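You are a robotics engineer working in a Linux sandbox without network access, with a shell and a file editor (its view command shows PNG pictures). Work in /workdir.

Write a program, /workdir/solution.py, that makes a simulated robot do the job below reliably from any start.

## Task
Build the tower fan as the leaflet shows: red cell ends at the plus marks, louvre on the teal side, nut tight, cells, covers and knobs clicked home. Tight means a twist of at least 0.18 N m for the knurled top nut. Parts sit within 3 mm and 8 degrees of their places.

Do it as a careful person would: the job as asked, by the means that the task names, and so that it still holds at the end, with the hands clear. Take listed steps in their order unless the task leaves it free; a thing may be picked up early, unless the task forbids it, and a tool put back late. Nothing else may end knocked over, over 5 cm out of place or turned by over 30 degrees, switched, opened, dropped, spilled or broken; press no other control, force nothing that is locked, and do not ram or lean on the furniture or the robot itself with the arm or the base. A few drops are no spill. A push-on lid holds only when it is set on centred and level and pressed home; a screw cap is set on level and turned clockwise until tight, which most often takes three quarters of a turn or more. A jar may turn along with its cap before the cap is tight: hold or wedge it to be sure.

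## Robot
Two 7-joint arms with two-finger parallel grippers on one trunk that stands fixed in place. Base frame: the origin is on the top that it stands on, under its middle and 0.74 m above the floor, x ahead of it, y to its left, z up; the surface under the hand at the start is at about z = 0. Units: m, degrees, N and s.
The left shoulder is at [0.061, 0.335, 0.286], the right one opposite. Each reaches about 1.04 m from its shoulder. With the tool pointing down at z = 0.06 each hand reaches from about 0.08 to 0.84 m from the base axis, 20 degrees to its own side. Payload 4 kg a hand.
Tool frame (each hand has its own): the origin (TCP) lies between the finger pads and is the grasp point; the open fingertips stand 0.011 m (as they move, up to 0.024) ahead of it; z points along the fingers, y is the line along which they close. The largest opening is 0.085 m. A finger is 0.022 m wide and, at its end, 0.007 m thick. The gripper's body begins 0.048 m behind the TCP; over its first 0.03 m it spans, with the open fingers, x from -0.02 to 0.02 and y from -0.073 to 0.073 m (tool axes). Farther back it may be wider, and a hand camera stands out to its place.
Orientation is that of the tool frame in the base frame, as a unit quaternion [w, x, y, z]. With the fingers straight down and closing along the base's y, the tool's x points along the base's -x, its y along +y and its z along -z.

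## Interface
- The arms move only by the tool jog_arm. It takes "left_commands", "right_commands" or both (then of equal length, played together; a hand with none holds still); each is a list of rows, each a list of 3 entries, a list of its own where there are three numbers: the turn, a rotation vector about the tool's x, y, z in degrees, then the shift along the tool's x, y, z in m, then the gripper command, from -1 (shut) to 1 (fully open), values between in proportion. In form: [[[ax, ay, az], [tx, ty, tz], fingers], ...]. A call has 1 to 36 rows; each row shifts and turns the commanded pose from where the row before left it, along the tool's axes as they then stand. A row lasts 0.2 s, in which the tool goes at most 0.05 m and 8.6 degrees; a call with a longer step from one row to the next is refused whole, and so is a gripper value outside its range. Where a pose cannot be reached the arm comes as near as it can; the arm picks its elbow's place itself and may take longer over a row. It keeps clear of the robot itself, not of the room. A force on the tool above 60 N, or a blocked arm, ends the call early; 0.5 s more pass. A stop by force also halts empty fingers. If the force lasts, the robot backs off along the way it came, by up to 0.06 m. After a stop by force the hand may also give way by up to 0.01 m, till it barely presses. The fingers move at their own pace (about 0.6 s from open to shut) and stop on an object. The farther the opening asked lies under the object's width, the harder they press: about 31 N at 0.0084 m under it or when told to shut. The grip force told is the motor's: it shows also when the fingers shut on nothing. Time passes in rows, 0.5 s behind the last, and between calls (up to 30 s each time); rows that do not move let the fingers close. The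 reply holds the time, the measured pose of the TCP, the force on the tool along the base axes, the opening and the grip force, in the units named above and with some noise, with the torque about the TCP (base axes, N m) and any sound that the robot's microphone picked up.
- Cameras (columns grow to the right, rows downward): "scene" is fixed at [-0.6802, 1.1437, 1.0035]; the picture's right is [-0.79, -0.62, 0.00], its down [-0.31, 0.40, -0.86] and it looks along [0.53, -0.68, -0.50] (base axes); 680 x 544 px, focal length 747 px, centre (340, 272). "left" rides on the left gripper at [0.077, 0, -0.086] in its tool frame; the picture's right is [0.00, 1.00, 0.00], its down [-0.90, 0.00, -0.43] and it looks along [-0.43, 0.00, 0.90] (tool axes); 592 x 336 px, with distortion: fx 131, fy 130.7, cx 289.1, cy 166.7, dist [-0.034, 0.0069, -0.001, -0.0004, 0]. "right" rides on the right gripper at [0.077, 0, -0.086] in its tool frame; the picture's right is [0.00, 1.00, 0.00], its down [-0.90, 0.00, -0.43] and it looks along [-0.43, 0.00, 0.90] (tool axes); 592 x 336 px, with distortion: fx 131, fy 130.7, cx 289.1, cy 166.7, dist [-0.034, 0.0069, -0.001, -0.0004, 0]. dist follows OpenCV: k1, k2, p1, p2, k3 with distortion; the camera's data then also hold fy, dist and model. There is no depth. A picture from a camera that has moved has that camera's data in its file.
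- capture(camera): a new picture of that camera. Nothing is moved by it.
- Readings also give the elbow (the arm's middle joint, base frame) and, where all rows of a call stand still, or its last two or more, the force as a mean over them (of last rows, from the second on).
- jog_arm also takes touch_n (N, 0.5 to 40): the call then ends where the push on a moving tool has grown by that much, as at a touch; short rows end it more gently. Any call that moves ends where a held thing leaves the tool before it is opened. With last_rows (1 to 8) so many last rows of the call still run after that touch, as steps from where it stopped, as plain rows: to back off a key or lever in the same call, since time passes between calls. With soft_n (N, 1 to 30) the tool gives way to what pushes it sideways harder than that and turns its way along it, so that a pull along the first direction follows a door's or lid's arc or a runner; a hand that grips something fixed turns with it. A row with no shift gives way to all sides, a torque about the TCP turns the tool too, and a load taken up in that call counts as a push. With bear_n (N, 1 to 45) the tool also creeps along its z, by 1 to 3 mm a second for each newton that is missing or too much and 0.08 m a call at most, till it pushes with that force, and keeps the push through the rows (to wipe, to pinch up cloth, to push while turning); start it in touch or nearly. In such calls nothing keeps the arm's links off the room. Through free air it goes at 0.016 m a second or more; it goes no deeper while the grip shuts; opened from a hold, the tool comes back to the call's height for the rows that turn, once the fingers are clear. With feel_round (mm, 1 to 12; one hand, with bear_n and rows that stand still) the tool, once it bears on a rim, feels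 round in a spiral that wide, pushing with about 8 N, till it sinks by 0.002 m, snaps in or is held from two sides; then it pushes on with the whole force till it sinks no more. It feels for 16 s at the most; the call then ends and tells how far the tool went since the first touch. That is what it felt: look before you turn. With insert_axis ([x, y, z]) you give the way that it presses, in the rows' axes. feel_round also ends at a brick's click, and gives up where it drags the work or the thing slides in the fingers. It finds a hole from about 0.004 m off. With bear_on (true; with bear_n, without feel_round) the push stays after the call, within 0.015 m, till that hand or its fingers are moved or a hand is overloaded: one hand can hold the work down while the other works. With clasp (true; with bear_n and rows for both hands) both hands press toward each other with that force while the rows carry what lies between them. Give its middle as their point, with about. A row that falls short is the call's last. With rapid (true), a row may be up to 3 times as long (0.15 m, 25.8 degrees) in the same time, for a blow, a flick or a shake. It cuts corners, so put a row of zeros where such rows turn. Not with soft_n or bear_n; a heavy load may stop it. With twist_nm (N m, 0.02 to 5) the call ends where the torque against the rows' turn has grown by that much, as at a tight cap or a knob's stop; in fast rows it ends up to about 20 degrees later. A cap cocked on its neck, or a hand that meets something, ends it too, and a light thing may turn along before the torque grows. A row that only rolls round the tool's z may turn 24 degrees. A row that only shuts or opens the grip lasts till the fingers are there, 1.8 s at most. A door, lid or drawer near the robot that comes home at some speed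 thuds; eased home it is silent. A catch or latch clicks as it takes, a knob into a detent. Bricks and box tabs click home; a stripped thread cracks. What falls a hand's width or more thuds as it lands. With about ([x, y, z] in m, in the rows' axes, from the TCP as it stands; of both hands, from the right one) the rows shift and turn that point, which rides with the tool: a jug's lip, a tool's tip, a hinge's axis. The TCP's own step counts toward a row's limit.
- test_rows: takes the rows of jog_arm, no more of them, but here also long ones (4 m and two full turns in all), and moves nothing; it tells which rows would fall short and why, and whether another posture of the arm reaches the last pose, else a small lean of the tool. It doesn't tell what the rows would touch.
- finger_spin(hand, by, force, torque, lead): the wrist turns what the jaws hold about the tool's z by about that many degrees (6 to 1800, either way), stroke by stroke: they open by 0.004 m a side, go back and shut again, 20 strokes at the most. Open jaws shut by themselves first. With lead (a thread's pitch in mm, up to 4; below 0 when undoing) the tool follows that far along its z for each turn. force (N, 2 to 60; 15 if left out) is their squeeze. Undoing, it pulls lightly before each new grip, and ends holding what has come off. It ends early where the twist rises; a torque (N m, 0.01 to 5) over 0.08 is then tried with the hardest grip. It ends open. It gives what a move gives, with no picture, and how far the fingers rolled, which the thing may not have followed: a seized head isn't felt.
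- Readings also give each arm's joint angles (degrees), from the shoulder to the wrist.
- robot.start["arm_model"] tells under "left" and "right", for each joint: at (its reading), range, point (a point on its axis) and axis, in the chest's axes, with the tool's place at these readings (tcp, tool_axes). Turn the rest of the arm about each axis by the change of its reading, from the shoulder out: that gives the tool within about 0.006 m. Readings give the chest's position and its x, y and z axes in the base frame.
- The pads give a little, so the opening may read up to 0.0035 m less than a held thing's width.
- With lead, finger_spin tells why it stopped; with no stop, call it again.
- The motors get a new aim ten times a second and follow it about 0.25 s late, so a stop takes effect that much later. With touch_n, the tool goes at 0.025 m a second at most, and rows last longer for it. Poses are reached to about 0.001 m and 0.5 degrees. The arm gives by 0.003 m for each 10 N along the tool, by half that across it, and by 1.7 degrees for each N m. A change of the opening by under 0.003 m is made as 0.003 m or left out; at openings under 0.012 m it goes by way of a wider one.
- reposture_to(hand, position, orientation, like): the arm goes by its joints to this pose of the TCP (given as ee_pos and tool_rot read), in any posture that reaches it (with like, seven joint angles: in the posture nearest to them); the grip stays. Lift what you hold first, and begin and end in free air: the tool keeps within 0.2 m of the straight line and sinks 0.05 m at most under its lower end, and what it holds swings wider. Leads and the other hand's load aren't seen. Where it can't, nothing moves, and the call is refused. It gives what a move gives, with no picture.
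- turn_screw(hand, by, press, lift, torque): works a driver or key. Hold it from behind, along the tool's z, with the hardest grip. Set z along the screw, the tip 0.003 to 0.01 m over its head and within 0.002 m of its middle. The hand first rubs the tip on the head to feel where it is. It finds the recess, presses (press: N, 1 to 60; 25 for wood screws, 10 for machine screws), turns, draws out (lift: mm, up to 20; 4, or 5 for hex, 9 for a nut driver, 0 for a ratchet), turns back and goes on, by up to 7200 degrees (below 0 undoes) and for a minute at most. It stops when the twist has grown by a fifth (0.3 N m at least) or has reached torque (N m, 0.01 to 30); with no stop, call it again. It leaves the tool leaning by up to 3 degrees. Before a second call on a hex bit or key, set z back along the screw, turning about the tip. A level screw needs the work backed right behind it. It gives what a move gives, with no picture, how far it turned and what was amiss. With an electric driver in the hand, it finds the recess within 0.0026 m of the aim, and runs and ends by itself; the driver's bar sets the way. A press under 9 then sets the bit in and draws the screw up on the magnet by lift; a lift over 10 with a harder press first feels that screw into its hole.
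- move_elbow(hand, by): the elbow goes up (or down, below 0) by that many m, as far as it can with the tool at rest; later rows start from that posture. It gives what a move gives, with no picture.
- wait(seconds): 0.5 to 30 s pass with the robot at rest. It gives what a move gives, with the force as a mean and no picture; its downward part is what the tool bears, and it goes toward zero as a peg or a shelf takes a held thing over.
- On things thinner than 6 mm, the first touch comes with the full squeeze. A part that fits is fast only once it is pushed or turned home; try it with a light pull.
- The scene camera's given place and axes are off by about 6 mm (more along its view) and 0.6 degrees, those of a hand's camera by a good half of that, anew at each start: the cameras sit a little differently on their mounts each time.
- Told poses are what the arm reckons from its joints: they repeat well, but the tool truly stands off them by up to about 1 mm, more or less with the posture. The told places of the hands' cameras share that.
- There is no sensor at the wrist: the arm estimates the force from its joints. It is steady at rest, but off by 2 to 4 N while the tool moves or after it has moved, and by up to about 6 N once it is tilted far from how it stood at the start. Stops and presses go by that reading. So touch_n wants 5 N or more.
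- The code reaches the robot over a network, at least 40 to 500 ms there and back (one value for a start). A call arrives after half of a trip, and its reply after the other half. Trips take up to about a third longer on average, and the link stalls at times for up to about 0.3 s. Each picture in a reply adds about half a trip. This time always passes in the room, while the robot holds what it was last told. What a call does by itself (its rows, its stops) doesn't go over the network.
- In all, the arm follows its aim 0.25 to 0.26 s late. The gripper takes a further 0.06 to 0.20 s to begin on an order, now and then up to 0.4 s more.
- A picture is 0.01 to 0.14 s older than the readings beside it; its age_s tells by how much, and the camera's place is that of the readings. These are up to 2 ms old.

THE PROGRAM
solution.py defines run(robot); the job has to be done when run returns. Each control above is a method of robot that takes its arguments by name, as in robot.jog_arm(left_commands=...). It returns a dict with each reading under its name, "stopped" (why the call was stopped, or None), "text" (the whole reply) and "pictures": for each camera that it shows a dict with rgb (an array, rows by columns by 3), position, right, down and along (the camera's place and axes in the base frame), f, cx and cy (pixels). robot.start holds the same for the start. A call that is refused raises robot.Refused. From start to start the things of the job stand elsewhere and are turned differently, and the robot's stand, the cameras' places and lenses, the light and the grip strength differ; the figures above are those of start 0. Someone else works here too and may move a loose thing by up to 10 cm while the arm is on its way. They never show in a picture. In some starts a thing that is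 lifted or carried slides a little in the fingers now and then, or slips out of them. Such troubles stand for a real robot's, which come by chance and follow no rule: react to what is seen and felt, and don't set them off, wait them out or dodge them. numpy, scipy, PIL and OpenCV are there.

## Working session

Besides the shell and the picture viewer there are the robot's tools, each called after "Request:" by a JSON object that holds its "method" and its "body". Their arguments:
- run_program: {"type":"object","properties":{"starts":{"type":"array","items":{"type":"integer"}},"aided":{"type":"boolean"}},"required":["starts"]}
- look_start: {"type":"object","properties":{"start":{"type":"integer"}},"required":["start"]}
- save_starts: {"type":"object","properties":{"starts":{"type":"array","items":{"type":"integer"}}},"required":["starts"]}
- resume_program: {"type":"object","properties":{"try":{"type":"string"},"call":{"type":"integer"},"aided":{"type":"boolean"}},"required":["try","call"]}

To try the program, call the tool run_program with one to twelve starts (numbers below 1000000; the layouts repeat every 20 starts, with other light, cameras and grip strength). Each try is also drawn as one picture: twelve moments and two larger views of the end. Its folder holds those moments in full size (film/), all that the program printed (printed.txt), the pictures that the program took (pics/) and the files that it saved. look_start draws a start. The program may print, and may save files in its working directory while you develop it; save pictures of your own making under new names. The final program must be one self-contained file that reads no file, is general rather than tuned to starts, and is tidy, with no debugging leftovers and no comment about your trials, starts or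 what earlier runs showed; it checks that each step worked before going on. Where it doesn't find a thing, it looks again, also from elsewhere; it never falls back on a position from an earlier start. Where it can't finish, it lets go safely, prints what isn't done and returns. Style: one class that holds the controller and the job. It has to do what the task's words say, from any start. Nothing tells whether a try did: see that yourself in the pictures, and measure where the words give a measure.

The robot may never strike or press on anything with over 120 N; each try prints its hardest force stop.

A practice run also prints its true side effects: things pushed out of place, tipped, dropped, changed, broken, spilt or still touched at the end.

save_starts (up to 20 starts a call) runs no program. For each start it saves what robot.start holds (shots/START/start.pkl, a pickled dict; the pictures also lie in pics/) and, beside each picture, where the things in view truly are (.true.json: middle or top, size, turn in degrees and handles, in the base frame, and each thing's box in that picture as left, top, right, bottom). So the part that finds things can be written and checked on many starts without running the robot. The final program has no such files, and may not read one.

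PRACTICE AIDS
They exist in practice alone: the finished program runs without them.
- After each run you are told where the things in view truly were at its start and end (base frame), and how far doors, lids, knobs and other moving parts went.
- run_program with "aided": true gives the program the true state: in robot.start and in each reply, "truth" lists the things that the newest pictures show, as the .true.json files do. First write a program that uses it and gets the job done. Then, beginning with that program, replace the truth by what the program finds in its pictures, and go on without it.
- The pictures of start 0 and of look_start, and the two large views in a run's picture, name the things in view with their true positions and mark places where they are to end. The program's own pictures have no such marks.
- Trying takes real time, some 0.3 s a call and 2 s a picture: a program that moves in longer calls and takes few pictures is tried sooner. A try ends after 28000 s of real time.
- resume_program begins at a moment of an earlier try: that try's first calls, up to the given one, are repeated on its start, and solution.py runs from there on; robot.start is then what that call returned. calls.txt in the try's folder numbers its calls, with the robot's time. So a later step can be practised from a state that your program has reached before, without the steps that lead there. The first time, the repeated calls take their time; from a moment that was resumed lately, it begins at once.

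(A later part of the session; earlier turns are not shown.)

```bash
cd /workdir && cat src/g_strays.py src/k_motion.py
```

```text
# ---------------------------------------------------------------- finding a part that lies anyhow

# What a part may look like from any side, in light or shade, where that differs from its colour from above.
ANY_SIDE = {"cover": "tan", "motor": "grey", "nut": "grey"}
# The face of a part that is plain while the one opposite is not: its direction, and half its size (mm).
PLAIN_FACES = {"cover": (EZ, (33, 11, 11)), "knob": (EZ, (3.5, 3.5, 7)), "nut": (EZ, (6, 6, 10)), "side": (EX, (5, 24, 50))}
VOXEL = 4 * MM


def surprise(view, colour, things, room):
    """For each pixel, how much better a colour explains it than the table and the known things do, from -1 to 1."""
    size = view.image.shape[1::-1]
    pixels = 2.0 * np.indices((size[1] // 2, size[0] // 2))[::-1].transpose(1, 2, 0) + 0.5
    points = back_project(view, pixels)

    def covered(solids):
        mask = hidden(points, view.pose[:3, 3], solids).reshape(pixels.shape[:2])
        return cv2.resize(cv2.dilate(mask.astype(np.float32), np.ones((3, 3))), size)

    table = coloured(view.tint, "table")
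    match = coloured(view.tint, colour) * (1 - 0.7 * table)
    explained = np.maximum(np.maximum(table, 0.7 * coloured(view.tint, "shadow")), covered(room + OFF_THE_TABLE))
    for thing in things:
        if in_picture(view, project(view, thing.pose[:3, 3]), -100):
            kind = KINDS[thing.kind]
            looks = np.maximum(coloured(view.tint, kind.colour), coloured(view.tint, ANY_SIDE.get(thing.kind, kind.colour)))
            explained = np.maximum(explained, covered(bulk(thing)) * np.maximum(looks, 0.4))
            for spot_colour, solid in kind.spots:
                explained = np.maximum(explained, covered(posed(thing.pose, [solid])) * coloured(view.tint, spot_colour))
    return cv2.GaussianBlur((match - explained).astype(np.float32), (0, 0), 1.0)


def surprise_in_space(views, maps, grid, others):
    """The views' mean surprise at each point of a grid; low inside known things."""
    points = grid.reshape(-1, 3)
    pixels = [project(view, points) for view in views]
    values = np.array([sample(image, at) for image, at in zip(maps, pixels)])
    seen = np.array([in_picture(view, at) * sample(view.clear, at) for view, at in zip(views, pixels)])
    open_points = np.flatnonzero((values * seen).max(0) > -0.1)
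    for k, view in enumerate(views):
        seen[k, open_points] *= ~hidden(points[open_points], view.pose[:3, 3], others)
    result = ((values * seen).sum(0) - 0.25) / (seen.sum(0) + 1.2)
    inside = clearance(others, points[open_points, None], np.zeros(1), VOXEL) < -MM
    result[open_points[inside]] = -1
    return result.reshape(grid.shape[:3])


def is_round(solid):
    return solid.radius >= solid.half[0]


def levelled(kind, pose):
    """A round part spun about its axis, so that its y is level."""
    axis = pose[:3, :3] @ kind.solids[0].pose[:3, 2]
    if not is_round(kind.solids[0]) or abs(axis[2]) > 0.99:
        return pose
    y = unit(np.cross(EZ, axis))
    axes = (axis, y, np.cross(axis, y)) if kind.turns is KEYED else (np.cross(y, axis), y, axis)
    return frame(pose[:3, 3], np.column_stack(axes))


def filling_poses(kind, space, corner, count):
    """Unlike poses in which a part takes in much of the surprise in a space, each with how much."""
    rng, body = np.random.default_rng(3), kind.solids[0]
    points = apply(body.pose, rng.uniform(-1, 1, (400, 3)) * body.half)
    points = points[distance(body, points) < 0][:70]
    size = np.linalg.norm(body.half)

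    def fill(places, rotations):
        index = (points @ rotations.transpose(0, 2, 1) + places[:, None] - corner) / VOXEL
        return map_coordinates(space, index.transpose(2, 0, 1), order=1, cval=-1.0).mean(1)

    odds = gaussian_filter(space, body.half.min() / VOXEL / 2).clip(0.01).ravel() ** 4
    places = corner + VOXEL * np.column_stack(np.unravel_index(rng.choice(odds.size, 12000, p=odds / odds.sum()), space.shape))
    rotations = Rotation.random(len(places), rng).as_matrix()
    rotations[::2] = turns(EZ, rng.uniform(0, 7, 6000)) @ np.array(kind.rests)[rng.integers(len(kind.rests), size=6000)]
    keep = spread_out(places, fill(places, rotations), 2 * size, 100)[:400]
    places, rotations = places[keep], rotations[keep]
    best = fill(places, rotations)
    for stride in np.geomspace(size / 6, MM, 60):
        there = places + rng.normal(0, stride, places.shape)
        turned = Rotation.from_rotvec(rng.normal(0, stride / size, places.shape)).as_matrix() @ rotations
        values = fill(there, turned)
        better = values > best
        places[better], rotations[better], best[better] = there[better], turned[better], values[better]
    found = []
    for k in np.argsort(-best):
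        pose = frame(places[k], rotations[k])
        near = [other for other in found if np.linalg.norm(other[:3, 3] - places[k]) < size]
        if len(found) < count and len(near) < count / 2 and not any(alike(body, pose, other) for other in near):
            found.append(pose)
    return found, lambda pose: float(fill(pose[None, :3, 3], pose[None, :3, :3])[0])


def spread_out(places, values, spacing, most):
    """The indices of places from the best on, with no more than `most` in any cube of some size."""
    counts, result = Counter(), []
    for k in np.argsort(-values):
        cube = tuple(places[k] // spacing)
        counts[cube] += 1
        if counts[cube] <= most:
            result.append(k)
    return result


def unrest(kind, pose, others):
    """By how much a part at a pose would float, or lie inside other things."""
    rims = [(solid.pose, perimeter(solid, 5 * MM)[0], z) for solid in posed(pose, kind.solids + kind.extras)
            for z in np.linspace(-1, 1, 5) * solid.half[2]]
    points = np.vstack([apply(at, np.insert(rim, 2, z, axis=1)) for at, rim, z in rims])
    return abs(min(distance(solid, points).min() for solid in others + [TABLE]))


def alike(solid, a, b):
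    """Whether a solid takes up much the same room at two poses."""
    cosines = np.abs(np.diag((a @ solid.pose)[:3, :3].T @ (b @ solid.pose)[:3, :3]))
    turned = cosines[2 if is_round(solid) else 0:].min() < np.cos(min(0.4, 0.007 / solid.half.max()))
    return not turned and np.linalg.norm(a[:3, 3] - b[:3, 3]) < 7 * MM


def roughness(views, pose, normal, half, others):
    """How unevenly bright a face of a part looks, from 0 to 1; 0.5 if it does not show."""
    grid = np.array(list(itertools.product(np.linspace(-1, 1, 13), repeat=2)))
    axis = np.abs(normal).argmax()
    points = apply(pose, np.insert(grid, axis, normal[axis], axis=1) * half * MM)
    total, weights = 0.025, 0.05
    for view in views:
        eye, pixels = view.pose[:3, 3], project(view, points)
        seen = in_picture(view, pixels) & ~hidden(points, eye, others + view.solids, view.beads)
        weight = max(unit(eye - points.mean(0)) @ pose[:3, :3] @ normal - 0.3, 0) * seen.mean() ** 4
        if weight:
            total, weights = total + weight * min(sample(view.tint, pixels[seen])[:, 2].std() / 0.16, 1), weights + weight
    return total / weights


def right_way_round(views, name, pose, others):
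    """How well the marks that tell a part's ends or faces apart agree with a pose, from -1 to 1."""
    if name == "plate":
        return fit_shape(views, KINDS[name].extras[:2], pose, (1, 1, 1, 0, 0, 0), others + posed(pose, KINDS[name].solids)).support
    if name in PLAIN_FACES:
        normal, half = PLAIN_FACES[name]
        return roughness(views, pose, -normal, half, others) - roughness(views, pose, normal, half, others)
    return sum(colour_share(views, apply(pose, solid.pose[None, :3, 3]), colour, others)[0][0]
               for colour, solid in KINDS[name].spots if colour == "red")


def lying_poses(kind, pose, others):
    """The ways in which a part near a pose could lie flat on what is under it."""
    under = [limits_of([solid])[1][2] for solid in others
             if solid.pose[2, 3] < pose[2, 3] and distance(solid, np.r_[pose[:2, 3], solid.pose[2, 3]]) < 0]
    longest = pose[:3, np.argmax(np.diff(limits_of(kind.solids), axis=0))]
    heading = np.degrees(np.arctan2(longest[1], longest[0]))
    return [standing(*pose[:2, 3], max(under, default=0), heading + turn) @ resting(kind, rest) for rest in kind.rests
            for turn in range(0, 360, 90 if kind.turns is not ROUND else 360 if abs(rest[2, 2]) > 0.9 else 20)]


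def find_stray(views, name, place, seats, things, room):
    """The best sighting, round a place or in one of the seats, of a part that may lie anyhow and on anything."""
    kind, others = KINDS[name], [solid for thing in things for solid in bulk(thing)]
    maps = [surprise(view, ANY_SIDE.get(name, kind.colour), things, room) for view in views]
    corner = np.r_[place[:2] - 32 * VOXEL, -VOXEL]
    grid = corner + VOXEL * np.indices((65, 65, 50)).transpose(1, 2, 3, 0)
    poses, fill = filling_poses(kind, surprise_in_space(views, maps, grid, others + [TABLE]), corner, 30)
    swing = min(14, 0.25 / np.linalg.norm(kind.solids[0].half))
    free, flat = np.repeat((3, swing), 3), (3, 3, 0, 0, 0, swing)

    def fitted(pose, spread, favour=0.0):
        fit = fit_shape(views, kind.solids, pose, spread, others, rounds=3)
        doubt = np.clip(unrest(kind, fit.pose, others) / (30 * MM) - 0.07, 0, 0.15)
        return Sighting(fit.pose, fit.evidence + 0.5 * fill(fit.pose) - doubt + favour, fit.support)

    best = max((fitted(pose, free) for pose in poses), key=score_of)
    for jolt in DRAWS[-12:] * free * np.repeat((MM, np.radians(1)), 3):
        best = max(best, fitted(twisted(best.pose, jolt), free), key=score_of)
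    middle = frame(np.mean(limits_of(kind.solids), axis=0))
    flips = [middle @ frame(rotation=spin(axis, 180)) @ inverse(middle) for axis in (EX, EY, EZ)]
    found = [best] + [fitted(best.pose @ flip, 0.6 * free) for flip in flips]
    found += [fitted(pose, flat, 0.1) for pose in lying_poses(kind, best.pose, others)]
    found += [fitted(seat, (0.7, 0.7, 1.5, 0.5, 0.5, 0.5), 0.1) for seat in seats]
    best = max(sorted(found, key=score_of)[-10:],
               key=lambda seen: seen.score + 0.3 * right_way_round(views, name, seen.pose, others))
    return best._replace(pose=levelled(kind, righted(kind, best.pose)))


# ---------------------------------------------------------------- the controller and the job

# Places for the left hand to look from (x, y, yaw, pitch); the right hand's are their mirror images.
LOOKOUTS = [(0.28, 0.10, 0, 10), (0.13, 0.12, 0, -15), (0.29, 0.42, 0, 10), (0.12, 0.57, 60, 0)]
MORE_LOOKOUTS = [(-0.05, 0.55, 130, 0), (-0.03, 0.18, 200, 0), (0.25, 0.25, 0, 0)]
SEARCH_ORDER = ("cover", "plate", "cell", "drum", "motor", "knob", "side", "louvre", "mesh", "nut")
PLAIN, SURE, DOUBTFUL = 0.6, 0.45, 0.3  # scores of sightings
# How far a part may be off in the fingers (tool axes, mm and degrees): off the table, out of the rack, after slides.
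SQUARE_HOLD, LEANING_HOLD = (0.8, 0.4, 0.7, 0.4, 0.4, 0.4), (0.8, 0.4, 0.7, 0.5, 1.5, 0.5)
SLID_HOLDS = (2.5, 0.5, 2.5, 0.5, 3, 0.5), (5, 0.5, 5, 0.5, 12, 0.5)
# The same for a part that is to be taken up (the room's axes).
RACKED_SPREAD, ASKEW_SPREAD = (0.5, 0.5, 0.3, 0.3, 0.3, 0.5), (1, 1, 0.1, 0.1, 0.1, 1)
GIVE = 0.55 * MM  # how far a press is aimed past its spot, for each newton
NUDGE, OPEN_MIDDLE = 0.05, (0.27, 0)  # the stroke that pushes a part, and where both hands reach best
PECKS = (0, 2, -2, 3.5, -3.5)  # mm along the base at which a part is tried in its guides
NUT_TORQUE_LIGHT, NUT_TORQUE_NEEDED, NUT_TORQUE = 0.07, 0.2, 0.25


class Setback(Exception):
    """A move or a step did not work out; it may be tried anew."""


class Refusal(Setback):
    """The robot would not make a move."""


class Thing:
    """A thing in the room. One that sits in the rack or on the base has that as its host, and a seat there.

    A part that has been put in its place also has its step.
    """

    def __init__(self, kind, pose, host=None, seat=None):
        self.kind, self.pose, self.host, self.seat, self.step = kind, pose, host, seat, None

    @property
    def askew(self):
        """Whether it is a loose part that does not simply stand on the table."""
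        height = self.pose[2, 3] - resting(KINDS[self.kind], UP)[2, 3]
        return self.kind in SEARCH_ORDER and not self.host and (tilt_of(self.pose) > 3 or abs(height) > 2 * MM)


class FanBuilder:
    def __init__(self, robot):
        self.robot, self.state = robot, robot.start
        chest = np.array(robot.start["chest position"])
        self.arms = {hand: arm_from_model(robot.start["arm_model"][hand], chest) for hand in HANDS}
        self.bias = {hand: np.zeros(3) for hand in HANDS}
        self.aim = {hand: self.tool(hand) for hand in HANDS}
        self.jaws = {hand: WIDEST for hand in HANDS}
        self.mounts = {hand: np.zeros(6) for hand in HANDS}
        self.rng = np.random.default_rng(0)
        self.things, self.base, self.held, self.last_seen = [], None, None, {}
        self.roomy = None
        self.clicked, self.jammed, self.pecks = False, False, None
        self.room, self.walls_seen, self.surveyed = list(UNSEEN_ROOM), False, False
        self.rests = {hand: self.rest_posture(hand) for hand in HANDS}

    # ------------------------------------------------------------ readings and simple moves

    def order(self, control, **arguments):
        try:
            self.state = getattr(self.robot, control)(**arguments)
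        except self.robot.Refused as refusal:
            raise Refusal(f"{control} was refused: {refusal}")
        for sound in re.findall(r"\b(snap|click|pop)\b", self.state["text"]):
            self.clicked = sound != "pop"
        hold = self.held
        if hold and not self.jaws[hold.hand] and (
                "left the tool" in (self.state["stopped"] or "") or self.opening(hold.hand) < hold.width - 6 * MM):
            hold.part.pose = self.load_pose()
            self.held, self.aim[hold.hand] = None, self.tool(hold.hand)
            raise self.lost(hold.part, "has left the fingers")
        return self.state

    def forget(self, part):
        """Forgets a part, but for where it was last."""
        if part.kind in SEARCH_ORDER:
            self.things.remove(part)
            self.last_seen[part.kind] = part.pose[:3, 3]

    def lost(self, part, how):
        """Forgets a part, and gives the setback that tells why."""
        self.forget(part)
        return Setback(f"the {part.kind} {how}")

    def joints(self, hand):
        return np.radians(self.state[hand + "_joint angles"])

    def told(self, hand):
        w, x, y, z = self.state[hand + "_tool_rot"]
        return frame(self.state[hand + "_ee_pos"], Rotation.from_quat([x, y, z, w]).as_matrix())

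    def tool(self, hand):
        """The tool's pose as the hand's camera would have it."""
        return shifted(self.told(hand), self.bias[hand])

    def opening(self, hand):
        return self.state[hand + "_gripper_width"]

    def force(self, hand):
        return np.array(self.state[hand + "_contact_force"])

    def jog(self, hand, *poses, pace=0.035, rest=0, **options):
        """Straight moves through the poses, `pace` m a row, then `rest` still rows. True unless it was stopped."""
        fingers = float(2 * self.jaws[hand] / WIDEST - 1)
        track = [self.aim[hand]]
        for pose in poses:
            start, (length, angle) = track[-1], gap(track[-1], pose)
            count = int(max(length / pace, angle / 8.4)) + 1
            track += [blend(start, pose, (k + 1) / count) for k in range(count)]
        track += track[-1:] * rest
        steps = [inverse(a) @ b for a, b in zip(track, track[1:])]
        rows = [[np.degrees(rotation_vector(s[:3, :3])).tolist(), s[:3, 3].tolist(), fingers] for s in steps]
        for first in range(0, len(rows), 36):
            if self.order("jog_arm", **{hand + "_commands": rows[first:first + 36]}, **options)["stopped"]:
                self.aim[hand] = self.tool(hand)
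                return False
        self.aim[hand] = self.tool(hand) if "bear_n" in options or "soft_n" in options else track[-1]
        return True

    def move(self, hand, *poses, **options):
        """A jog that has to arrive."""
        if not self.jog(hand, *poses, **options):
            raise Setback(f"the {hand} hand was stopped: {self.state['stopped']}")
        length, angle = gap(self.tool(hand), self.aim[hand])
        if length > 4 * MM or angle > 3:
            raise Setback(f"the {hand} hand fell short")

    def set_jaws(self, hand, opening):
        self.jaws[hand] = float(np.clip(opening, 0, WIDEST))
        self.jog(hand, rest=2)

    # ------------------------------------------------------------ travel

    def obstacles(self, hand, *ignored, resting=False):
        """What an arm must keep clear of, with the other arm where it is or at rest."""
        other = HANDS[1 - HANDS.index(hand)]
        solids = self.room + MAST + [column(self.arms[hand])]
        solids += arm_solids(self.arms[other], self.rests[other] if resting else self.joints(other))
        return solids + self.others(*ignored)

    def fixtures(self):
        """What stands fixed on the table."""
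        return MAST + [column(arm) for arm in self.arms.values()] + (self.room[1:] if self.walls_seen else [])

    def others(self, *ignored):
        """The solids of all things but those named and the one in hand."""
        ignored += (self.held.part, *self.riders(self.held.part)) if self.held else ()
        return [solid for thing in self.things if thing not in ignored for solid in bulk(thing)]

    def beads(self, hand):
        beads = hand_beads(self.opening(hand))
        if self.held and self.held.hand == hand:
            beads = np.vstack([beads_in(posed(self.held.in_hand, self.shape_of(self.held.part).solids)), beads])
        return beads

    def travel(self, hand, joints, more_obstacles=()):
        """Takes the arm to a posture through free air, by another route if the robot refuses one."""
        arm, solids, beads = self.arms[hand], self.obstacles(hand) + list(more_obstacles), self.beads(hand)
        for attempt in range(6):
            if self.stands_at(hand, joints):
                return
            route = find_route(arm, self.joints(hand), joints, solids, beads, self.rng, direct=not attempt)
            if route is None:
                continue
            with suppress(Refusal):
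                for posture, start in zip(route, [self.joints(hand)] + route):
                    track = tool_track(arm, start, posture)
                    if can_trace(arm, self.joints(hand), track, posture, solids):
                        self.jog(hand, *track, pace=0.049)
                    else:
                        self.swing(hand, start)
                    self.swing(hand, posture)
                return
        arm.shunned.append(joints)
        raise Refusal(f"the {hand} arm finds no free way")

    def stands_at(self, hand, joints):
        both = np.array([joints, self.joints(hand)])
        points, _, rotation = forward(self.arms[hand], both)
        length, angle = gap(*tool_poses(points, rotation))
        return (length < 4 * MM and angle < 2 and np.linalg.norm(points[0, 3] - points[1, 3]) < 0.05
                and np.abs(both[0] - both[1]).max() < 0.6)

    def swing(self, hand, joints):
        """Goes by the joints to a posture."""
        if self.stands_at(hand, joints):
            return
        pose = tool_pose(self.arms[hand], joints)
        x, y, z, w = Rotation.from_matrix(pose[:3, :3]).as_quat()
        self.order("reposture_to", hand=hand, position=pose[:3, 3].tolist(), orientation=[w, x, y, z],
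                   like=np.degrees(joints).tolist())
        self.aim[hand] = self.tool(hand)
        if self.state["stopped"]:
            raise Setback(f"the {hand} arm was stopped: {self.state['stopped']}")

    def rest_posture(self, hand):
        side = 1 if hand == "left" else -1
        pose = frame((0.33, 0.5 * side, 0.4), pointing_down(30 * side))
        joints = postures(self.arms[hand], pose[None], (0,))[1]
        return joints[np.argmax(joints[:, 5])]

    def make_way_for(self, hand):
        other = HANDS[1 - HANDS.index(hand)]
        self.travel(other, self.rests[other])
```

```bash
cd /workdir && cat src/l_sight.py src/m_plan.py
```

```text
    # ------------------------------------------------------------ looking

    def look(self, hand):
        """A picture from a hand's camera; its data also tell where the tool stands."""
        picture = self.robot.capture(camera=hand)["pictures"][hand]
        solids = MAST + [solid for side in HANDS
                         for solid in arm_solids(self.arms[side], self.joints(side))[:3 if side == hand else None]]
        if self.held:
            solids = posed(self.load_pose(), KINDS[self.held.part.kind].solids) + solids
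        view = make_view(hand, picture, self.mounts[hand], self.opening(hand), solids)
        self.aim[hand] = view.told @ inverse(CAMERA)
        self.bias[hand] = self.aim[hand][:3, 3] - self.told(hand)[:3, 3]
        return view

    def survey(self):
        """Pictures of the whole table from both hands; after the first time, from more and from other places."""
        views, afresh, self.surveyed = [], self.surveyed, True
        for hand, side in zip(HANDS, (1, -1)):
            self.make_way_for(hand)
            for x, y, yaw, pitch in LOOKOUTS + (MORE_LOOKOUTS if afresh else []):
                x, y, yaw = np.array([x, side * y, side * yaw]) + afresh * self.rng.normal(0, (0.025, 0.04, 15))
                paths = np.array([[frame((x, y, z), pointing_down(yaw, pitch))] for z in (0.28, 0.34)])
                way = best_way(self.arms[hand], paths, self.beads(hand), self.obstacles(hand), self.joints(hand), (0, 1))
                with suppress(Refusal):
                    if way:
                        self.travel(hand, way.joints)
                        self.jog(hand, rest=1)
                        views.append(self.look(hand))
        return views

    def riders(self, host):
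        return [thing for thing in self.things if thing.host is host]

    def shape_of(self, thing):
        riders = self.riders(thing)
        return carrying(thing.kind, [(rider.kind, rider.seat) for rider in riders]) if riders else KINDS[thing.kind]

    def note(self, thing, pose):
        """Takes note of where a thing is, and with it what it carries."""
        thing.pose = pose
        for rider in self.riders(thing):
            rider.pose = pose @ rider.seat

    def sightings(self, views, shape, rest, area, others):
        """A few sightings in an area of a shape that rests in the given way."""
        poses = likely_poses(views, shape, rest, area, others + self.fixtures(), 5)
        return [sighting(views, shape, pose, others) for pose in poses]

    def search(self, *arguments):
        """The best of those sightings."""
        return max(self.sightings(*arguments), key=score_of, default=UNSEEN)

    def spot(self, thing, views, reach):
        """Looks for a thing where it was and, unless it seems to be there, within `reach`. Whether it was found."""
        shape, others = self.shape_of(thing), self.others(thing, *self.riders(thing))
        seen = sighting(views, shape, thing.pose, others)
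        if seen.support > 0.55 or seen.score > SURE:
            seen, reach = seen._replace(score=max(seen.score, SURE)), min(reach, 0.03)
        rest = shifted(thing.pose, -thing.pose[:3, 3] * (1, 1, 0))
        rest = frame(rotation=spin(EZ, -yaw_of(rest))) @ rest
        area = np.clip(thing.pose[:2, 3:] + (-reach, reach), *np.array(WORKTOP).T[..., None])
        elsewhere = self.search(views, shape, rest, area, others)
        seen = elsewhere if elsewhere.score > seen.score + 0.05 else seen
        if seen.score > DOUBTFUL:
            self.note(thing, seen.pose)
        return seen.score > DOUBTFUL

    def find_fixtures(self, views):
        """Finds the base, the rack with its panels, and the cartons."""
        for kind, content in (("base", []), ("rack", RACKED)):
            host = next((thing for thing in self.things if thing.kind == kind), None)
            if host:
                self.spot(host, views, 1.5)
                continue
            seen = self.search(views, carrying(kind, content), np.eye(4), WORKTOP, self.others())
            if seen.score < DOUBTFUL:
                raise Setback(f"the {kind} is not to be seen")
            host = Thing(kind, seen.pose)
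            self.things += [host] + [Thing(name, host.pose @ seat, host, seat) for name, seat in content]
            self.base = self.base or host
        if not self.walls_seen:
            self.room = [TABLE] + front_wall(views, self.others())

    def missing(self, kind):
        return sum(step.kind == kind for step in STEPS) - sum(thing.kind == kind for thing in self.things)

    def find_parts(self, views):
        """Finds the loose parts, as they stand upright on the table."""
        for needed in (SURE, DOUBTFUL):
            for kind in SEARCH_ORDER:
                while self.missing(kind) and kind not in dict(RACKED):
                    seen = self.search(views, KINDS[kind], resting(KINDS[kind], UP), WORKTOP, self.others())
                    if seen.score < needed and seen.support < PLAIN:
                        break
                    self.things.append(Thing(kind, seen.pose))
            if not self.walls_seen:
                self.room, self.walls_seen = [TABLE] + front_wall(views, self.others()), True

    def circle_base(self, hand):
        """Pictures of the base from four sides."""
        self.make_way_for(hand)
        offsets = [np.zeros(3)] + [spin(EZ, angle)[:, 0] * radius for radius in (0.04, 0.08) for angle in range(0, 360, 45)]
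        paths = [[frame(self.base.pose[:3, 3] + offset + 0.195 * EZ, pointing_down(yaw + 40 * k)) for k in range(7)]
                 for offset in offsets for yaw in range(0, 360, 45)]
        way = best_way(self.arms[hand], np.array(paths), self.beads(hand), self.obstacles(hand), self.joints(hand),
                       np.repeat(20 * np.linalg.norm(offsets, axis=1), 8))
        views = []
        if way:
            self.travel(hand, way.joints)
            for pose in way.poses[::2]:
                self.move(hand, pose, rest=2)
                views.append(self.look(hand))
        return views

    def get_bearings(self):
        """Finds out how the cameras sit on the hands, and where everything is."""
        views = self.survey()
        self.find_fixtures(views)
        for hand in reversed(HANDS):
            views += self.circle_base(hand)
            own = nearest_views([view for view in views if view.hand == hand], self.base.pose, 7)
            others = self.others(self.base) + posed(self.base.pose, KINDS["base"].extras)
            mount, pose, support = fit_mount(own, KINDS["base"].solids, self.base.pose, others)
            if support < 0.4:
                raise Setback("the base does not show alike in all pictures")
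            self.mounts[hand] = mount
            self.note(self.base, pose)
        views = [view._replace(pose=twisted(view.told, self.mounts[view.hand])) for view in views]
        self.find_fixtures(views)
        self.find_parts(views)
        self.find_lost_parts(views)

    def look_again(self):
        """Checks on everything on the table, and looks for what has got lost."""
        views = self.survey()
        self.find_fixtures(views)
        for part in [thing for thing in self.things if thing.kind in SEARCH_ORDER and not thing.host]:
            if part.askew or not self.spot(part, views, 0.02):
                self.forget(part)
        self.find_lost_parts(views)

    def find_lost_parts(self, views):
        """Looks from near by for each missing part, at the likeliest places first."""
        for name in [name for name in SEARCH_ORDER for _ in range(self.missing(name))]:
            best = UNSEEN
            for place in self.likely_places(name, views):
                seen = self.inspect(name, place)
                if seen.score > DOUBTFUL and np.linalg.norm(seen.pose[:3, 3] - place) > 0.06:
                    seen = self.inspect(name, seen.pose[:3, 3])
                best = max(best, seen, key=score_of)
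                if best.score > PLAIN:
                    break
            if best.score > DOUBTFUL:
                self.things.append(Thing(name, best.pose))
                self.seat_if_in_place(self.things[-1])

    def likely_places(self, name, views):
        """Where to look for a missing part: where it seems to lie, where it was last, on the base and in the rack."""
        kind, others = KINDS[name], self.others()
        found = [seen for rest in kind.rests for seen in self.sightings(views, kind, resting(kind, rest), WORKTOP, others)]
        found.sort(key=score_of, reverse=True)
        clues = [self.last_seen[name]] if name in self.last_seen else []
        clues += [thing.pose[:3, 3] for thing in self.things if thing.kind not in SEARCH_ORDER]
        places, height = [], min(step.seat[2, 3] for step in STEPS if step.kind == name and not self.seated(step))
        for place in ([seen.pose[:3, 3] for seen in found if seen.score > SURE] + clues
                      + [seen.pose[:3, 3] for seen in found]):
            if all(np.linalg.norm((place - other)[:2]) > 0.05 for other in places):
                is_taken = any(distance(solid, place * (1, 1, 0)) < 0.01 for solid in others)
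                places.append(np.r_[place[:2], max(height, 0.07) if is_taken else 0.01])
        return places[:6]

    def inspect(self, name, place):
        """The best sighting of a part round a place, in pictures from near by."""
        views = self.close_views(place, 2 * np.linalg.norm(KINDS[name].solids[0].half))
        if len(views) < 2:
            return UNSEEN
        seats = [raised(self.base.pose @ step.seat, height) for step in STEPS
                 if step.kind == name and not self.seated(step) for height in (0, 0.7 * step.slack)]
        return find_stray(views, name, place, seats, self.things, self.room[1:])

    def seat_if_in_place(self, part):
        """Takes note of it if a part has fallen into its place."""
        for step in STEPS:
            if step.kind == part.kind and not self.seated(step):
                for turn in KINDS[part.kind].turns:
                    off = inverse(self.base.pose @ step.seat) @ part.pose @ turn
                    if (np.abs(off[:3, 3]) < (3 * MM, 3 * MM, step.slack)).all() and gap(off, np.eye(4))[1] < 9:
                        return self.seat(part, step.seat, step)

    def close_views(self, place, size):
        """Slanting pictures from all round a place, where there may be a thing of some size."""
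        views, unknown = [], tube(place * (1, 1, 0), place + EZ * size / 2, size / 2)
        self.rise()
        for azimuth in np.arange(0, 360, 72) + self.rng.uniform(0, 72):
            options = list(itertools.product((0.15, 0.19, 0.24, 0.3), (45, 60, 75), (0, 20, -20)))
            paths = [[looking_at(place, reach, azimuth + aside, elevation)] for reach, elevation, aside in options]
            costs = [15 * reach + elevation / 30 + abs(aside) / 40 for reach, elevation, aside in options]
            ways = {hand: best_way(self.arms[hand], paths, hand_beads(WIDEST),
                                   self.obstacles(hand, resting=True) + [unknown], self.joints(hand), costs)
                    for hand in HANDS}
            for hand in sorted(filter(ways.get, HANDS), key=lambda side: ways[side].cost)[:1]:
                with suppress(Refusal):
                    self.make_way_for(hand)
                    self.set_jaws(hand, WIDEST)
                    self.travel(hand, ways[hand].joints, [unknown])
                    self.jog(hand, rest=1)
                    views.append(self.look(hand))
        self.rise()
        return views

    def check_hold(self, view):
        """Sees how the part sits in the fingers; it may have slid. Whether it is about where it was."""
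        hold, kind = self.held, KINDS[self.held.part.kind]
        tool, view = view.told @ inverse(CAMERA), view._replace(solids=view.solids[len(kind.solids):])
        before, others = hold.in_hand, self.others() + posed(tool @ hold.in_hand, kind.extras)
        best = fit_shape([view], kind.solids, tool @ hold.grasped, hold.spread, others, tool)
        for spread, good_enough in zip(SLID_HOLDS, (1, 0.6)):
            if best.support < good_enough:
                fit = fit_shape([view], kind.solids, tool @ before, spread, others, tool, 3)
                if fit.evidence > best.evidence + 0.1 and is_between_pads(kind, inverse(tool) @ fit.pose, hold.width):
                    best = fit
        if best.support < 0.27:
            raise Setback(f"the {hold.part.kind} does not sit right in the fingers")
        hold.in_hand = inverse(tool) @ best.pose
        return gap(before, hold.in_hand)[1] < 6

    def check_host(self, host, view):
        """Sees where the base or the rack stands. Whether that is about where it was."""
        before, others = host.pose, self.others(host, *self.riders(host))
        level = standing(*before[:2, 3], 0, yaw_of(before))
        fit = fit_shape([view], self.shape_of(host).solids, level, (2, 2, 0.6, 0, 0, 1.5),
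                        others + posed(level, KINDS[host.kind].extras))
        if fit.support > 0.4:
            self.note(host, fit.pose)
        elif not self.spot(host, [view], 0.13):
            raise Setback(f"the {host.kind} is not where it was")
        length, angle = gap(before, host.pose)
        return length < 8 * MM and angle < 8

    def aim_at(self, part, view):
        """Finds a part under the hand."""
        if part.host:
            self.check_host(part.host, view)
        if part.step:
            return
        if part.host or part.askew:
            spread = RACKED_SPREAD if part.host and part.host is not self.base else ASKEW_SPREAD
            fit = fit_shape([view], KINDS[part.kind].solids, part.pose, spread, self.others(part))
            if fit.support > (0.2 if part.askew else DOUBTFUL):
                part.pose = fit.pose
                return
        elif self.spot(part, [view], 0.13):
            return
        raise self.lost(part, "is not where it was")

    # ------------------------------------------------------------ choosing grips and places

    def put_way(self, hand, kind, in_hand, width, goals, solids, near):
        """The best way down to one of the goals for a part that is held as `in_hand` tells."""
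        paths = []
        for goal in goals:
            bottom = limits_of(posed(goal, KINDS[kind].solids))[0][2]
            lift = 0.05 if kind == "base" else max(CARRY_HEIGHT - bottom, 0.04)
            ends = [turn @ inverse(in_hand) for turn in KINDS[kind].turns]
            paths += [line(raised(goal, lift), goal, 7) @ end for end in ends if (goal @ end)[2, 2] < 0.2]
        return best_way(self.arms[hand], paths, hand_beads(loosened(width)), solids, near)

    def take_way(self, hand, part, grip, solids):
        """The best way to a grip, with the fingers wide open if there is room; the way and the opening."""
        targets = [part.pose @ turn @ grip.pose for turn in KINDS[part.kind].turns]
        paths = [way_down(at) for at in targets if at[2, 2] < -0.3 and abs(at[2, 1]) < 0.5]
        for play in (16 * MM, 8 * MM):
            opening = min(grip.width + play, WIDEST)
            way = best_way(self.arms[hand], paths, hand_beads(opening), solids, self.rests[hand])
            if way:
                return way, opening
        return None, None

    def plan(self, part, goals, grips):
        """The hand, grip and way that take a part up so that it can be put at one of the goals, or None."""
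        best = None
        solids = {hand: self.obstacles(hand, part, resting=True) for hand in HANDS}
        body = posed(part.pose, KINDS[part.kind].solids)
        for grip, hand in itertools.product(sorted(grips, key=lambda g: g.cost), HANDS):
            if best and grip.cost + 1 >= best.cost:
                break
            take, opening = self.take_way(hand, part, grip, solids[hand] + body)
            if take and (not best or grip.cost + take.cost < best.cost):
                put = self.put_way(hand, part.kind, inverse(grip.pose), grip.width, goals, solids[hand], take.joints)
                if put and (not best or grip.cost + take.cost + put.cost < best.cost):
                    best = Plan(hand, part, grip, opening, take, grip.cost + take.cost + put.cost)
        return best

    def has_room(self, pose, limit):
        """Whether the parts still to come can be built in, at a cost under `limit`, on a base at `pose`."""
        passing = [thing for thing in self.things if self.base in (thing, thing.host) or thing.askew]
        solids = {hand: self.obstacles(hand, *passing, resting=True) for hand in HANDS}
        tower = bulk(Thing("base", pose))
        for step in STEPS:
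            goals = [raised(pose @ step.seat, step.release)]
            ways = (self.put_way(hand, step.kind, inverse(grip.pose), grip.width, goals, solids[hand] + tower,
                                 self.rests[hand]) for grip in KINDS[step.kind].grips for hand in HANDS)
            if not self.seated(step) and not any(way and way.cost < limit for way in ways):
                return False
            tower += bulk(Thing(step.kind, pose @ step.seat))
        return True

    def free_places(self, thing, margin):
        """Places on the table in front of the robot where a thing can stand, and how much room each has round it."""
        places = lattice(((0.15, 0.39), (-0.3, 0.3)), 0.012)[::5, ::5].reshape(-1, 3)
        solids = self.others(thing, *self.riders(thing)) + self.fixtures()
        room = clearance(solids, places[:, None], np.array([np.linalg.norm(KINDS[thing.kind].solids[0].half)]), 0.1)
        return places[room > margin, :2], room[room > margin]

    def open_places(self, part, rest):
        """Poses just over the table for a part that is to rest in the given way with much room round it."""
        places, room = self.free_places(part, 0.005)
        merit = room.round(2) - 0.05 * np.linalg.norm(places - OPEN_MIDDLE, axis=1) + self.rng.normal(0, 0.005, len(room))
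        kind, yaw = KINDS[part.kind], yaw_of(self.base.pose)
        is_round = len(kind.turns) >= len(ROUND) and abs(rest[2, 2]) > 0.9
        return [standing(x, y, LEEWAY, yaw + turn) @ resting(kind, rest) for x, y in places[np.argsort(-merit)[:12:3]]
                for turn in range(0, 360, 360 if is_round else 60)]
```

```bash
cd /workdir && cat src/n_handling.py src/o_job.py src/z_run.py
```

```text
    # ------------------------------------------------------------ taking and letting go

    def take(self, parts, goals, spare=False):
        """Takes up one of the parts in a grip that suits the goals. False if there is no such grip."""
        for _ in range(3):
            plans = (self.plan(part, goals, spare_grips(part) if spare else KINDS[part.kind].grips) for part in parts)
            plan = min(filter(None, plans), key=lambda p: p.cost, default=None)
            if plan is None:
                return False
            path = self.hover(plan.hand, plan.part, plan.opening, plan.way)
            if path is not None:
                self.grasp(plan, path)
                return True
        raise Setback(f"the {parts[0].kind} keeps moving")

    def hover(self, hand, part, opening, way):
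        """Brings a hand over a part and looks. Gives the way's poses by that look, or None if it needs a new way."""
        planned = part.pose
        self.make_way_for(hand)
        if opening < self.jaws[hand]:
            self.set_jaws(hand, opening)
        self.travel(hand, way.joints)
        self.jaws[hand] = opening
        self.move(hand, way.poses[1], rest=3)
        self.aim_at(part, self.look(hand))
        length, angle = gap(planned, part.pose)
        if length < 7 * MM and angle < 8:
            return part.pose @ inverse(planned) @ way.poses
        self.move(hand, way.poses[0])
        return None

    def approach(self, part, paths, costs, opening):
        """Brings a hand to the hovering place on one of some ways down to a part. Gives the hand and its way."""
        paths = [inverse(part.pose) @ path for path in paths]
        for _ in range(3):
            ways = {hand: best_way(self.arms[hand], [part.pose @ path for path in paths], hand_beads(opening),
                                   self.obstacles(hand, part, resting=True), self.joints(hand), costs)
                    for hand in HANDS}
            hand = min(filter(ways.get, HANDS), key=lambda side: ways[side].cost, default=None)
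            path = self.hover(hand, part, opening, ways[hand]) if hand else None
            if path is not None:
                self.move(hand, path[1])
                return hand, path
        raise Setback(f"the {part.kind} cannot be reached")

    def grasp(self, plan, path):
        hand, part, grip = plan.hand, plan.part, plan.grip
        self.move(hand, path[1])
        self.move(hand, path[-1], touch_n=12, rest=1)
        self.set_jaws(hand, 0)
        if abs(self.opening(hand) - grip.width) > 4 * MM:
            self.set_jaws(hand, plan.opening)
            raise self.lost(part, "is not between the fingers")
        self.held = SimpleNamespace(
            hand=hand, part=part, width=self.opening(hand), in_hand=inverse(grip.pose), grasped=inverse(grip.pose),
            spread=LEANING_HOLD if part.host or part.askew else SQUARE_HOLD, was_askew=part.askew, setbacks=0)
        part.host = None
        self.move(hand, path[1], pace=0.015)
        self.move(hand, path[0], rest=2)

    def load_pose(self):
        return self.tool(self.held.hand) @ self.held.in_hand

    def lower(self, height, force, pace):
        """Lowers the part in hand straight down to a height, or until it pushes with `force`."""
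        hand = self.held.hand
        return self.jog(hand, raised(self.aim[hand], height - self.load_pose()[2, 3]), touch_n=force, pace=pace)

    def let_go(self, clear):
        """Opens the fingers a little and rises to the height `clear`."""
        hold, hand, self.held = self.held, self.held.hand, None
        self.set_jaws(hand, loosened(hold.width))
        self.jog(hand, raised(self.aim[hand], 0.025), pace=0.01)
        self.aim[hand] = self.tool(hand)
        self.move(hand, raised(self.aim[hand], max(clear - self.aim[hand][2, 3], 0)), rest=2)

    def way_for_load(self, goals):
        hold, hand = self.held, self.held.hand
        return self.put_way(hand, hold.part.kind, hold.in_hand, hold.width, goals,
                            self.obstacles(hand, resting=True), self.joints(hand))

    def carry_to(self, goals):
        """Carries the part in hand to the start of its way down to one of the goals, and gives that way."""
        hand, way = self.held.hand, self.way_for_load(goals)
        if way is None:
            raise Setback(f"there is no way to put the {self.held.part.kind} down")
        self.make_way_for(hand)
        self.travel(hand, way.joints)
        self.move(hand, way.poses[0], rest=2)
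        return way

    def set_down(self, goals):
        """Sets the part in hand down on the table, from one of the goals, which are just over it."""
        hold, hand, part = self.held, self.held.hand, self.held.part
        way = self.carry_to(goals)
        goal = way.poses[-1] @ hold.in_hand
        goal = shifted(resting(KINDS[part.kind], goal[:3, :3]), goal[:3, 3] * (1, 1, 0))
        if not hold.setbacks:
            self.move(hand, raised(way.poses[-1], 0.04))
        self.lower(goal[2, 3] - 5 * MM, 7, 0.002)
        self.note(part, righted(KINDS[part.kind], goal))
        self.let_go(way.poses[-1][2, 3] + 0.06)
        if hold.was_askew or hold.setbacks:
            self.forget(part)
        else:
            self.aim_at(part, self.look(hand))

    def put_aside(self):
        """Sets the part in hand down in the open, upright if that can be done."""
        part = self.held.part
        choices = ([raised(place, spare) for place in self.open_places(part, rest)]
                   for rest in KINDS[part.kind].rests + [self.load_pose()[:3, :3]] for spare in (0, 0.012))
        self.set_down(next(filter(self.way_for_load, choices), []))

    def bring_out(self, parts, seat):
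        """Sets a part that no grip takes to its seat down where one does, or at least turns or pushes it that way."""
        name, kind = parts[0].kind, KINDS[parts[0].kind]
        for turn, rest in enumerate(kind.rests + kind.rests[:1]):
            goals = self.open_places(parts[0], rest)
            if not turn:
                handy = (goal for goal in goals if self.plan(Thing(name, raised(goal, -LEEWAY)), [seat], kind.grips))
                goals = list(itertools.islice(handy, 6))
            if goals and self.take(parts, goals, spare=True):
                return self.set_down(goals)
        if not parts[0].host:
            self.nudge(parts[0])

    def nudge(self, part):
        """Pushes a loose part toward more room with the shut fingertips."""
        body, fingers = posed(part.pose, KINDS[part.kind].solids), hand_beads(0)
        beads, around = beads_in(body), self.fixtures() + self.others(part)
        paths, costs = [], []
        for heading in self.rng.uniform(0, 20) + np.arange(0, 360, 20):
            along = spin(EZ, heading)[:, 0]
            ahead = beads[:, :3] + np.outer((0.3, 0.6, 1), NUDGE * along)[:, None]
            room = clearance(around, ahead, np.zeros(len(beads)), NUDGE).mean()
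            behind = part.pose[:3, 3] - np.outer(np.arange(100) * MM, along)
            start = behind[distance(body[0], behind) > 15 * MM][0]
            start[2] = max(start[2] - 6 * MM, 1.5 * MM)
            for at, cost in zip(*touches(start, heading + np.array([90, 270]), LEANS[:7])):
                if clearance(body, placed_beads(np.array(way_down(at)), fingers), fingers[:, 3]).min() > 2 * MM:
                    paths.append(way_down(at) + [shifted(at, NUDGE * along)])
                    costs.append(cost - 100 * room + 10 * np.linalg.norm((start + NUDGE * along)[:2] - OPEN_MIDDLE))
        hand, path = self.approach(part, paths, costs, 0)
        self.forget(part)
        self.jog(hand, raised(path[-2], -3 * MM), touch_n=6, pace=0.002)
        self.jog(hand, shifted(self.aim[hand], path[-1][:3, 3] - path[-2][:3, 3]), touch_n=10, pace=0.004)
        self.jog(hand, blend(self.aim[hand], path[-2], 0.2))
        self.move(hand, raised(self.aim[hand], HOVER), pace=0.015)

    def fetch(self, step):
        """Takes up a part for a step, in a grip in which it can be built in."""
        for _ in range(4):
            parts = [thing for thing in self.things if thing.kind == step.kind and not thing.step]
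            if not parts:
                raise Setback(f"the {step.name} is not to be seen")
            parts = [part for part in parts if part.askew or part.host is self.base] or parts
            seat = raised(self.base.pose @ step.seat, step.release)
            steady = [part for part in parts if part.kind in dict(RACKED) or nearest_rest(part)[1] < 5]
            if self.take(steady, [seat]):
                return
            self.bring_out(parts, seat)
            self.find_lost_parts([])
        raise Setback(f"no grip suits the {step.name}")

    # ------------------------------------------------------------ building a part in

    def line_up(self, step):
        """Brings the part in hand to just over its way in, by sight. Gives the height at which the hand is clear."""
        hold, hand = self.held, self.held.hand
        for _ in range(3):
            way = self.carry_to([raised(self.base.pose @ step.seat, step.release)])
            seat = inverse(self.base.pose) @ raised(way.poses[-1], -step.release) @ hold.in_hand
            view = self.look(hand)
            if self.check_hold(view) & self.check_host(self.base, view):
                break
        else:
            raise Setback("the base keeps moving")
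        goal = raised(self.base.pose @ seat, step.entry + 6 * MM) @ inverse(hold.in_hand)
        for _ in range(3):
            self.move(hand, raised(goal, max(self.aim[hand][2, 3] - goal[2, 3], 0)))
            if not self.jog(hand, goal, touch_n=10, rest=2):
                early = self.load_pose()[2, 3] - (self.base.pose @ seat)[2, 3] - step.entry
                hold.grasped = inverse(self.tool(hand)) @ raised(self.load_pose(), -early)
                self.move(hand, raised(self.aim[hand], 8 * MM), rest=2)
            view = self.look(hand)
            if not self.check_hold(view) & self.check_host(self.base, view):
                raise Setback("the part and the base are no longer lined up")
            goal = raised(self.base.pose @ seat, step.entry + 6 * MM) @ inverse(hold.in_hand)
            length, angle = gap(self.aim[hand], goal)
            if length < 2.5 * MM and angle < 1.5:
                break
        self.move(hand, goal, rest=1)
        return way.poses[0][2, 3]

    def insert(self, step):
        """Lowers the part into its guides. If it meets a rim, it feels for them or is tried a little to one side."""
        hold, hand = self.held, self.held.hand
        start, self.clicked = self.aim[hand] @ hold.in_hand, False
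        for offset in itertools.islice(self.pecks, len(PECKS)):
            over = shifted(start, self.base.pose[:3, 0] * offset * MM) @ inverse(hold.in_hand)
            self.move(hand, over, rest=2)
            unloaded = self.force(hand)[2]
            if not self.sink(step) and step.kind != "cell":
                self.jog(hand, rest=2, bear_n=12, feel_round=4, insert_axis=(-self.aim[hand][2, :3]).tolist())
                self.sink(step)
            if self.is_inside(step) or step.kind == "nut" and self.force_if_drawn(hand) < unloaded - 5:
                return
            self.move(hand, raised(self.aim[hand], over[2, 3] - self.aim[hand][2, 3]), rest=2)
            if not self.check_hold(self.look(hand)):
                raise Setback(f"the {step.name} has tipped in the fingers")
        raise Setback(f"the {step.name} does not go in")

    def force_if_drawn(self, hand):
        """The upward force on a hand that is drawn up a little for a moment; it tells if a thread has caught."""
        start = self.aim[hand]
        self.jog(hand, raised(start, 4 * MM), rest=3)
        force = self.force(hand)[2]
        self.jog(hand, start, rest=1)
        return force

    def sink(self, step):
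        """Lowers the part in hand toward its seat till it meets something. Whether it is then inside its guides."""
        force, pace = {"cell": (5.5, 0.001), "knob": (FIRM, 0.004)}.get(step.kind, (8, 0.004))
        self.lower((self.base.pose @ step.seat)[2, 3] + step.release + MM, force, pace)
        return self.is_inside(step)

    def is_inside(self, step):
        return self.clicked or self.load_pose()[2, 3] < (self.base.pose @ step.seat)[2, 3] + step.slack

    def press(self, part, force):
        """Presses on a part in its seat with the shut fingers. Gives how far over its place it then sits."""
        poses, costs = presses(part.step)
        hand, path = self.approach(part, [way_down(at) for at in self.base.pose @ poses], costs, 0)
        self.move(hand, raised(path[-1], max(part.step.slack, 0.03)))
        self.jog(hand, raised(path[-1], -force * GIVE - 5 * MM), touch_n=force, pace=0.002)
        excess = self.tool(hand)[2, 3] - path[-1][2, 3]
        self.move(hand, path[1], pace=0.015)
        self.move(hand, path[0])
        return excess

    def press_home(self, part):
        """Presses a part till it clicks, or till it is down if it has no catch."""
        step = part.step
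        for force in (step.push, min(step.push + 10, HARDEST)):
            excess = self.press(part, force)
            if excess < -3.5 * MM:
                raise self.lost(part, "is not in its place")
            if self.clicked if step.push == CLICK else excess < 2.5 * MM:
                return
        self.jammed = not self.jammed
        if self.jammed:
            raise self.lost(part, "does not go home")
        self.seat(part, raised(step.seat, excess))
        raise Setback(f"the {step.name} has to come out again")

    def twist(self, hand, by, torque):
        """Turns the nut on, and gives the twist that it has met."""
        self.jaws[hand] = loosened(KINDS["nut"].grips[0].width)
        text = self.order("finger_spin", hand=hand, by=by, force=20, torque=torque, lead=1.0)["text"]
        self.aim[hand] = self.tool(hand)
        slipping = re.search(r"at about ([\d.]+) N m", text)
        return torque if "rose to the torque" in text else float(slipping[1]) if slipping else 0.0

    def tighten(self, nut):
        """Runs the nut down its thread, then tightens it till it has twice met the twist that it needs."""
        grip = KINDS["nut"].grips[0]
        paths = [way_down(raised(nut.pose, 2.5 * MM) @ turn @ grip.pose) for turn in ROUND]
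        hand, path = self.approach(nut, paths, 0, loosened(grip.width))
        twists = []
        for _ in range(20):
            spot = frame(path[-1][:3, 3], pointing_down(yaw_of(self.aim[hand])))
            if not self.jog(hand, spot, touch_n=15, rest=1):
                raise self.lost(nut, "does not sit on its thread")
            twists.append(self.twist(hand, 120, NUT_TORQUE) if any(twists) else self.twist(hand, 360, NUT_TORQUE_LIGHT))
            if self.opening(hand) < grip.width / 2:
                raise self.lost(nut, "is not on the rod")
            if sum(twist > NUT_TORQUE_NEEDED for twist in twists) == 2:
                return self.move(hand, raised(self.aim[hand], HOVER), pace=0.015)
        raise Setback("the nut does not get tight")

    def seat(self, part, seat, step=None):
        """Takes note that a part sits on the base; with a step, in its place."""
        part.host, part.seat, part.step, part.pose = self.base, seat, step, self.base.pose @ seat

    def seated(self, step):
        return next((thing for thing in self.things if thing.step is step), None)

    def build_in(self, step):
        if not self.seated(step):
            if not self.held:
                self.fetch(step)
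            part, clear = self.held.part, self.line_up(step)
            self.insert(step)
            if step.kind == "nut":
                self.twist(self.held.hand, 360, NUT_TORQUE_LIGHT)
            self.seat(part, step.seat, step)
            self.let_go(clear)
        if step.kind == "nut":
            self.tighten(self.seated(step))
        elif step.push:
            self.press_home(self.seated(step))

    # ------------------------------------------------------------ the job

    def make_room(self):
        """Moves the base, as little as will do, if the hands lack room round it."""
        if self.roomy is not None and gap(self.roomy, self.base.pose)[0] < 0.02:
            return
        self.roomy = self.base.pose
        if self.has_room(self.base.pose, 3.5):
            return
        places = self.free_places(self.base, -0.01)[0]
        places = places[np.argsort(np.linalg.norm(places - self.base.pose[:2, 3], axis=1))][::3]
        for limit, (x, y) in itertools.product((2, 3.5), places):
            goal = standing(x, y, LEEWAY, yaw_of(self.base.pose))
            if self.has_room(goal, limit) and self.take([self.base], [goal]):
                self.roomy = goal
                return self.set_down([goal])

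    def rise(self):
        """Lifts both hands straight up, clear of everything on the table."""
        for hand in HANDS:
            goal = raised(self.aim[hand], max(0.34 - self.aim[hand][2, 3], 0))
            goal[0, 3] = min(goal[0, 3], 0.4)
            self.jog(hand, raised(self.aim[hand], goal[2, 3] - self.aim[hand][2, 3]), goal, pace=0.02)

    def recover(self):
        """Gets the hands clear after a setback. A part in hand gets two more tries, else all is looked at afresh."""
        self.rise()
        if self.held:
            self.held.setbacks += 1
            if self.held.setbacks < 3 and self.held.part is not self.base:
                return
            self.put_aside()
        if self.walls_seen:
            self.look_again()
            self.make_room()

    def persist(self, name, action, *arguments):
        """Tries an action until it works, a few times at most."""
        self.clicked, self.jammed, self.pecks = False, False, itertools.cycle(PECKS)
        for arm in self.arms.values():
            arm.shunned.clear()
        for attempt in range(12):
            try:
                if attempt:
                    self.recover()
                return action(*arguments)
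            except Setback as setback:
                print(f"{name}: {setback}")
        raise Setback(f"{name} failed")

    def withdraw(self):
        """Puts down what is still in hand and takes both hands out of the way."""
        for _ in range(3):
            with suppress(Setback):
                self.rise()
                if self.held:
                    self.put_aside()
                for hand in HANDS:
                    self.travel(hand, self.rests[hand])
                return

    def build(self):
        todo = list(STEPS)
        try:
            self.rise()
            self.persist("looking round", self.get_bearings)
            self.persist("making room", self.make_room)
            while todo:
                self.persist(todo[0].name, self.build_in, todo[0])
                todo.pop(0)
        except Setback:
            print("Not done:", ", ".join(step.name for step in todo))
        self.withdraw()


def run(robot):
    FanBuilder(robot).build()
```

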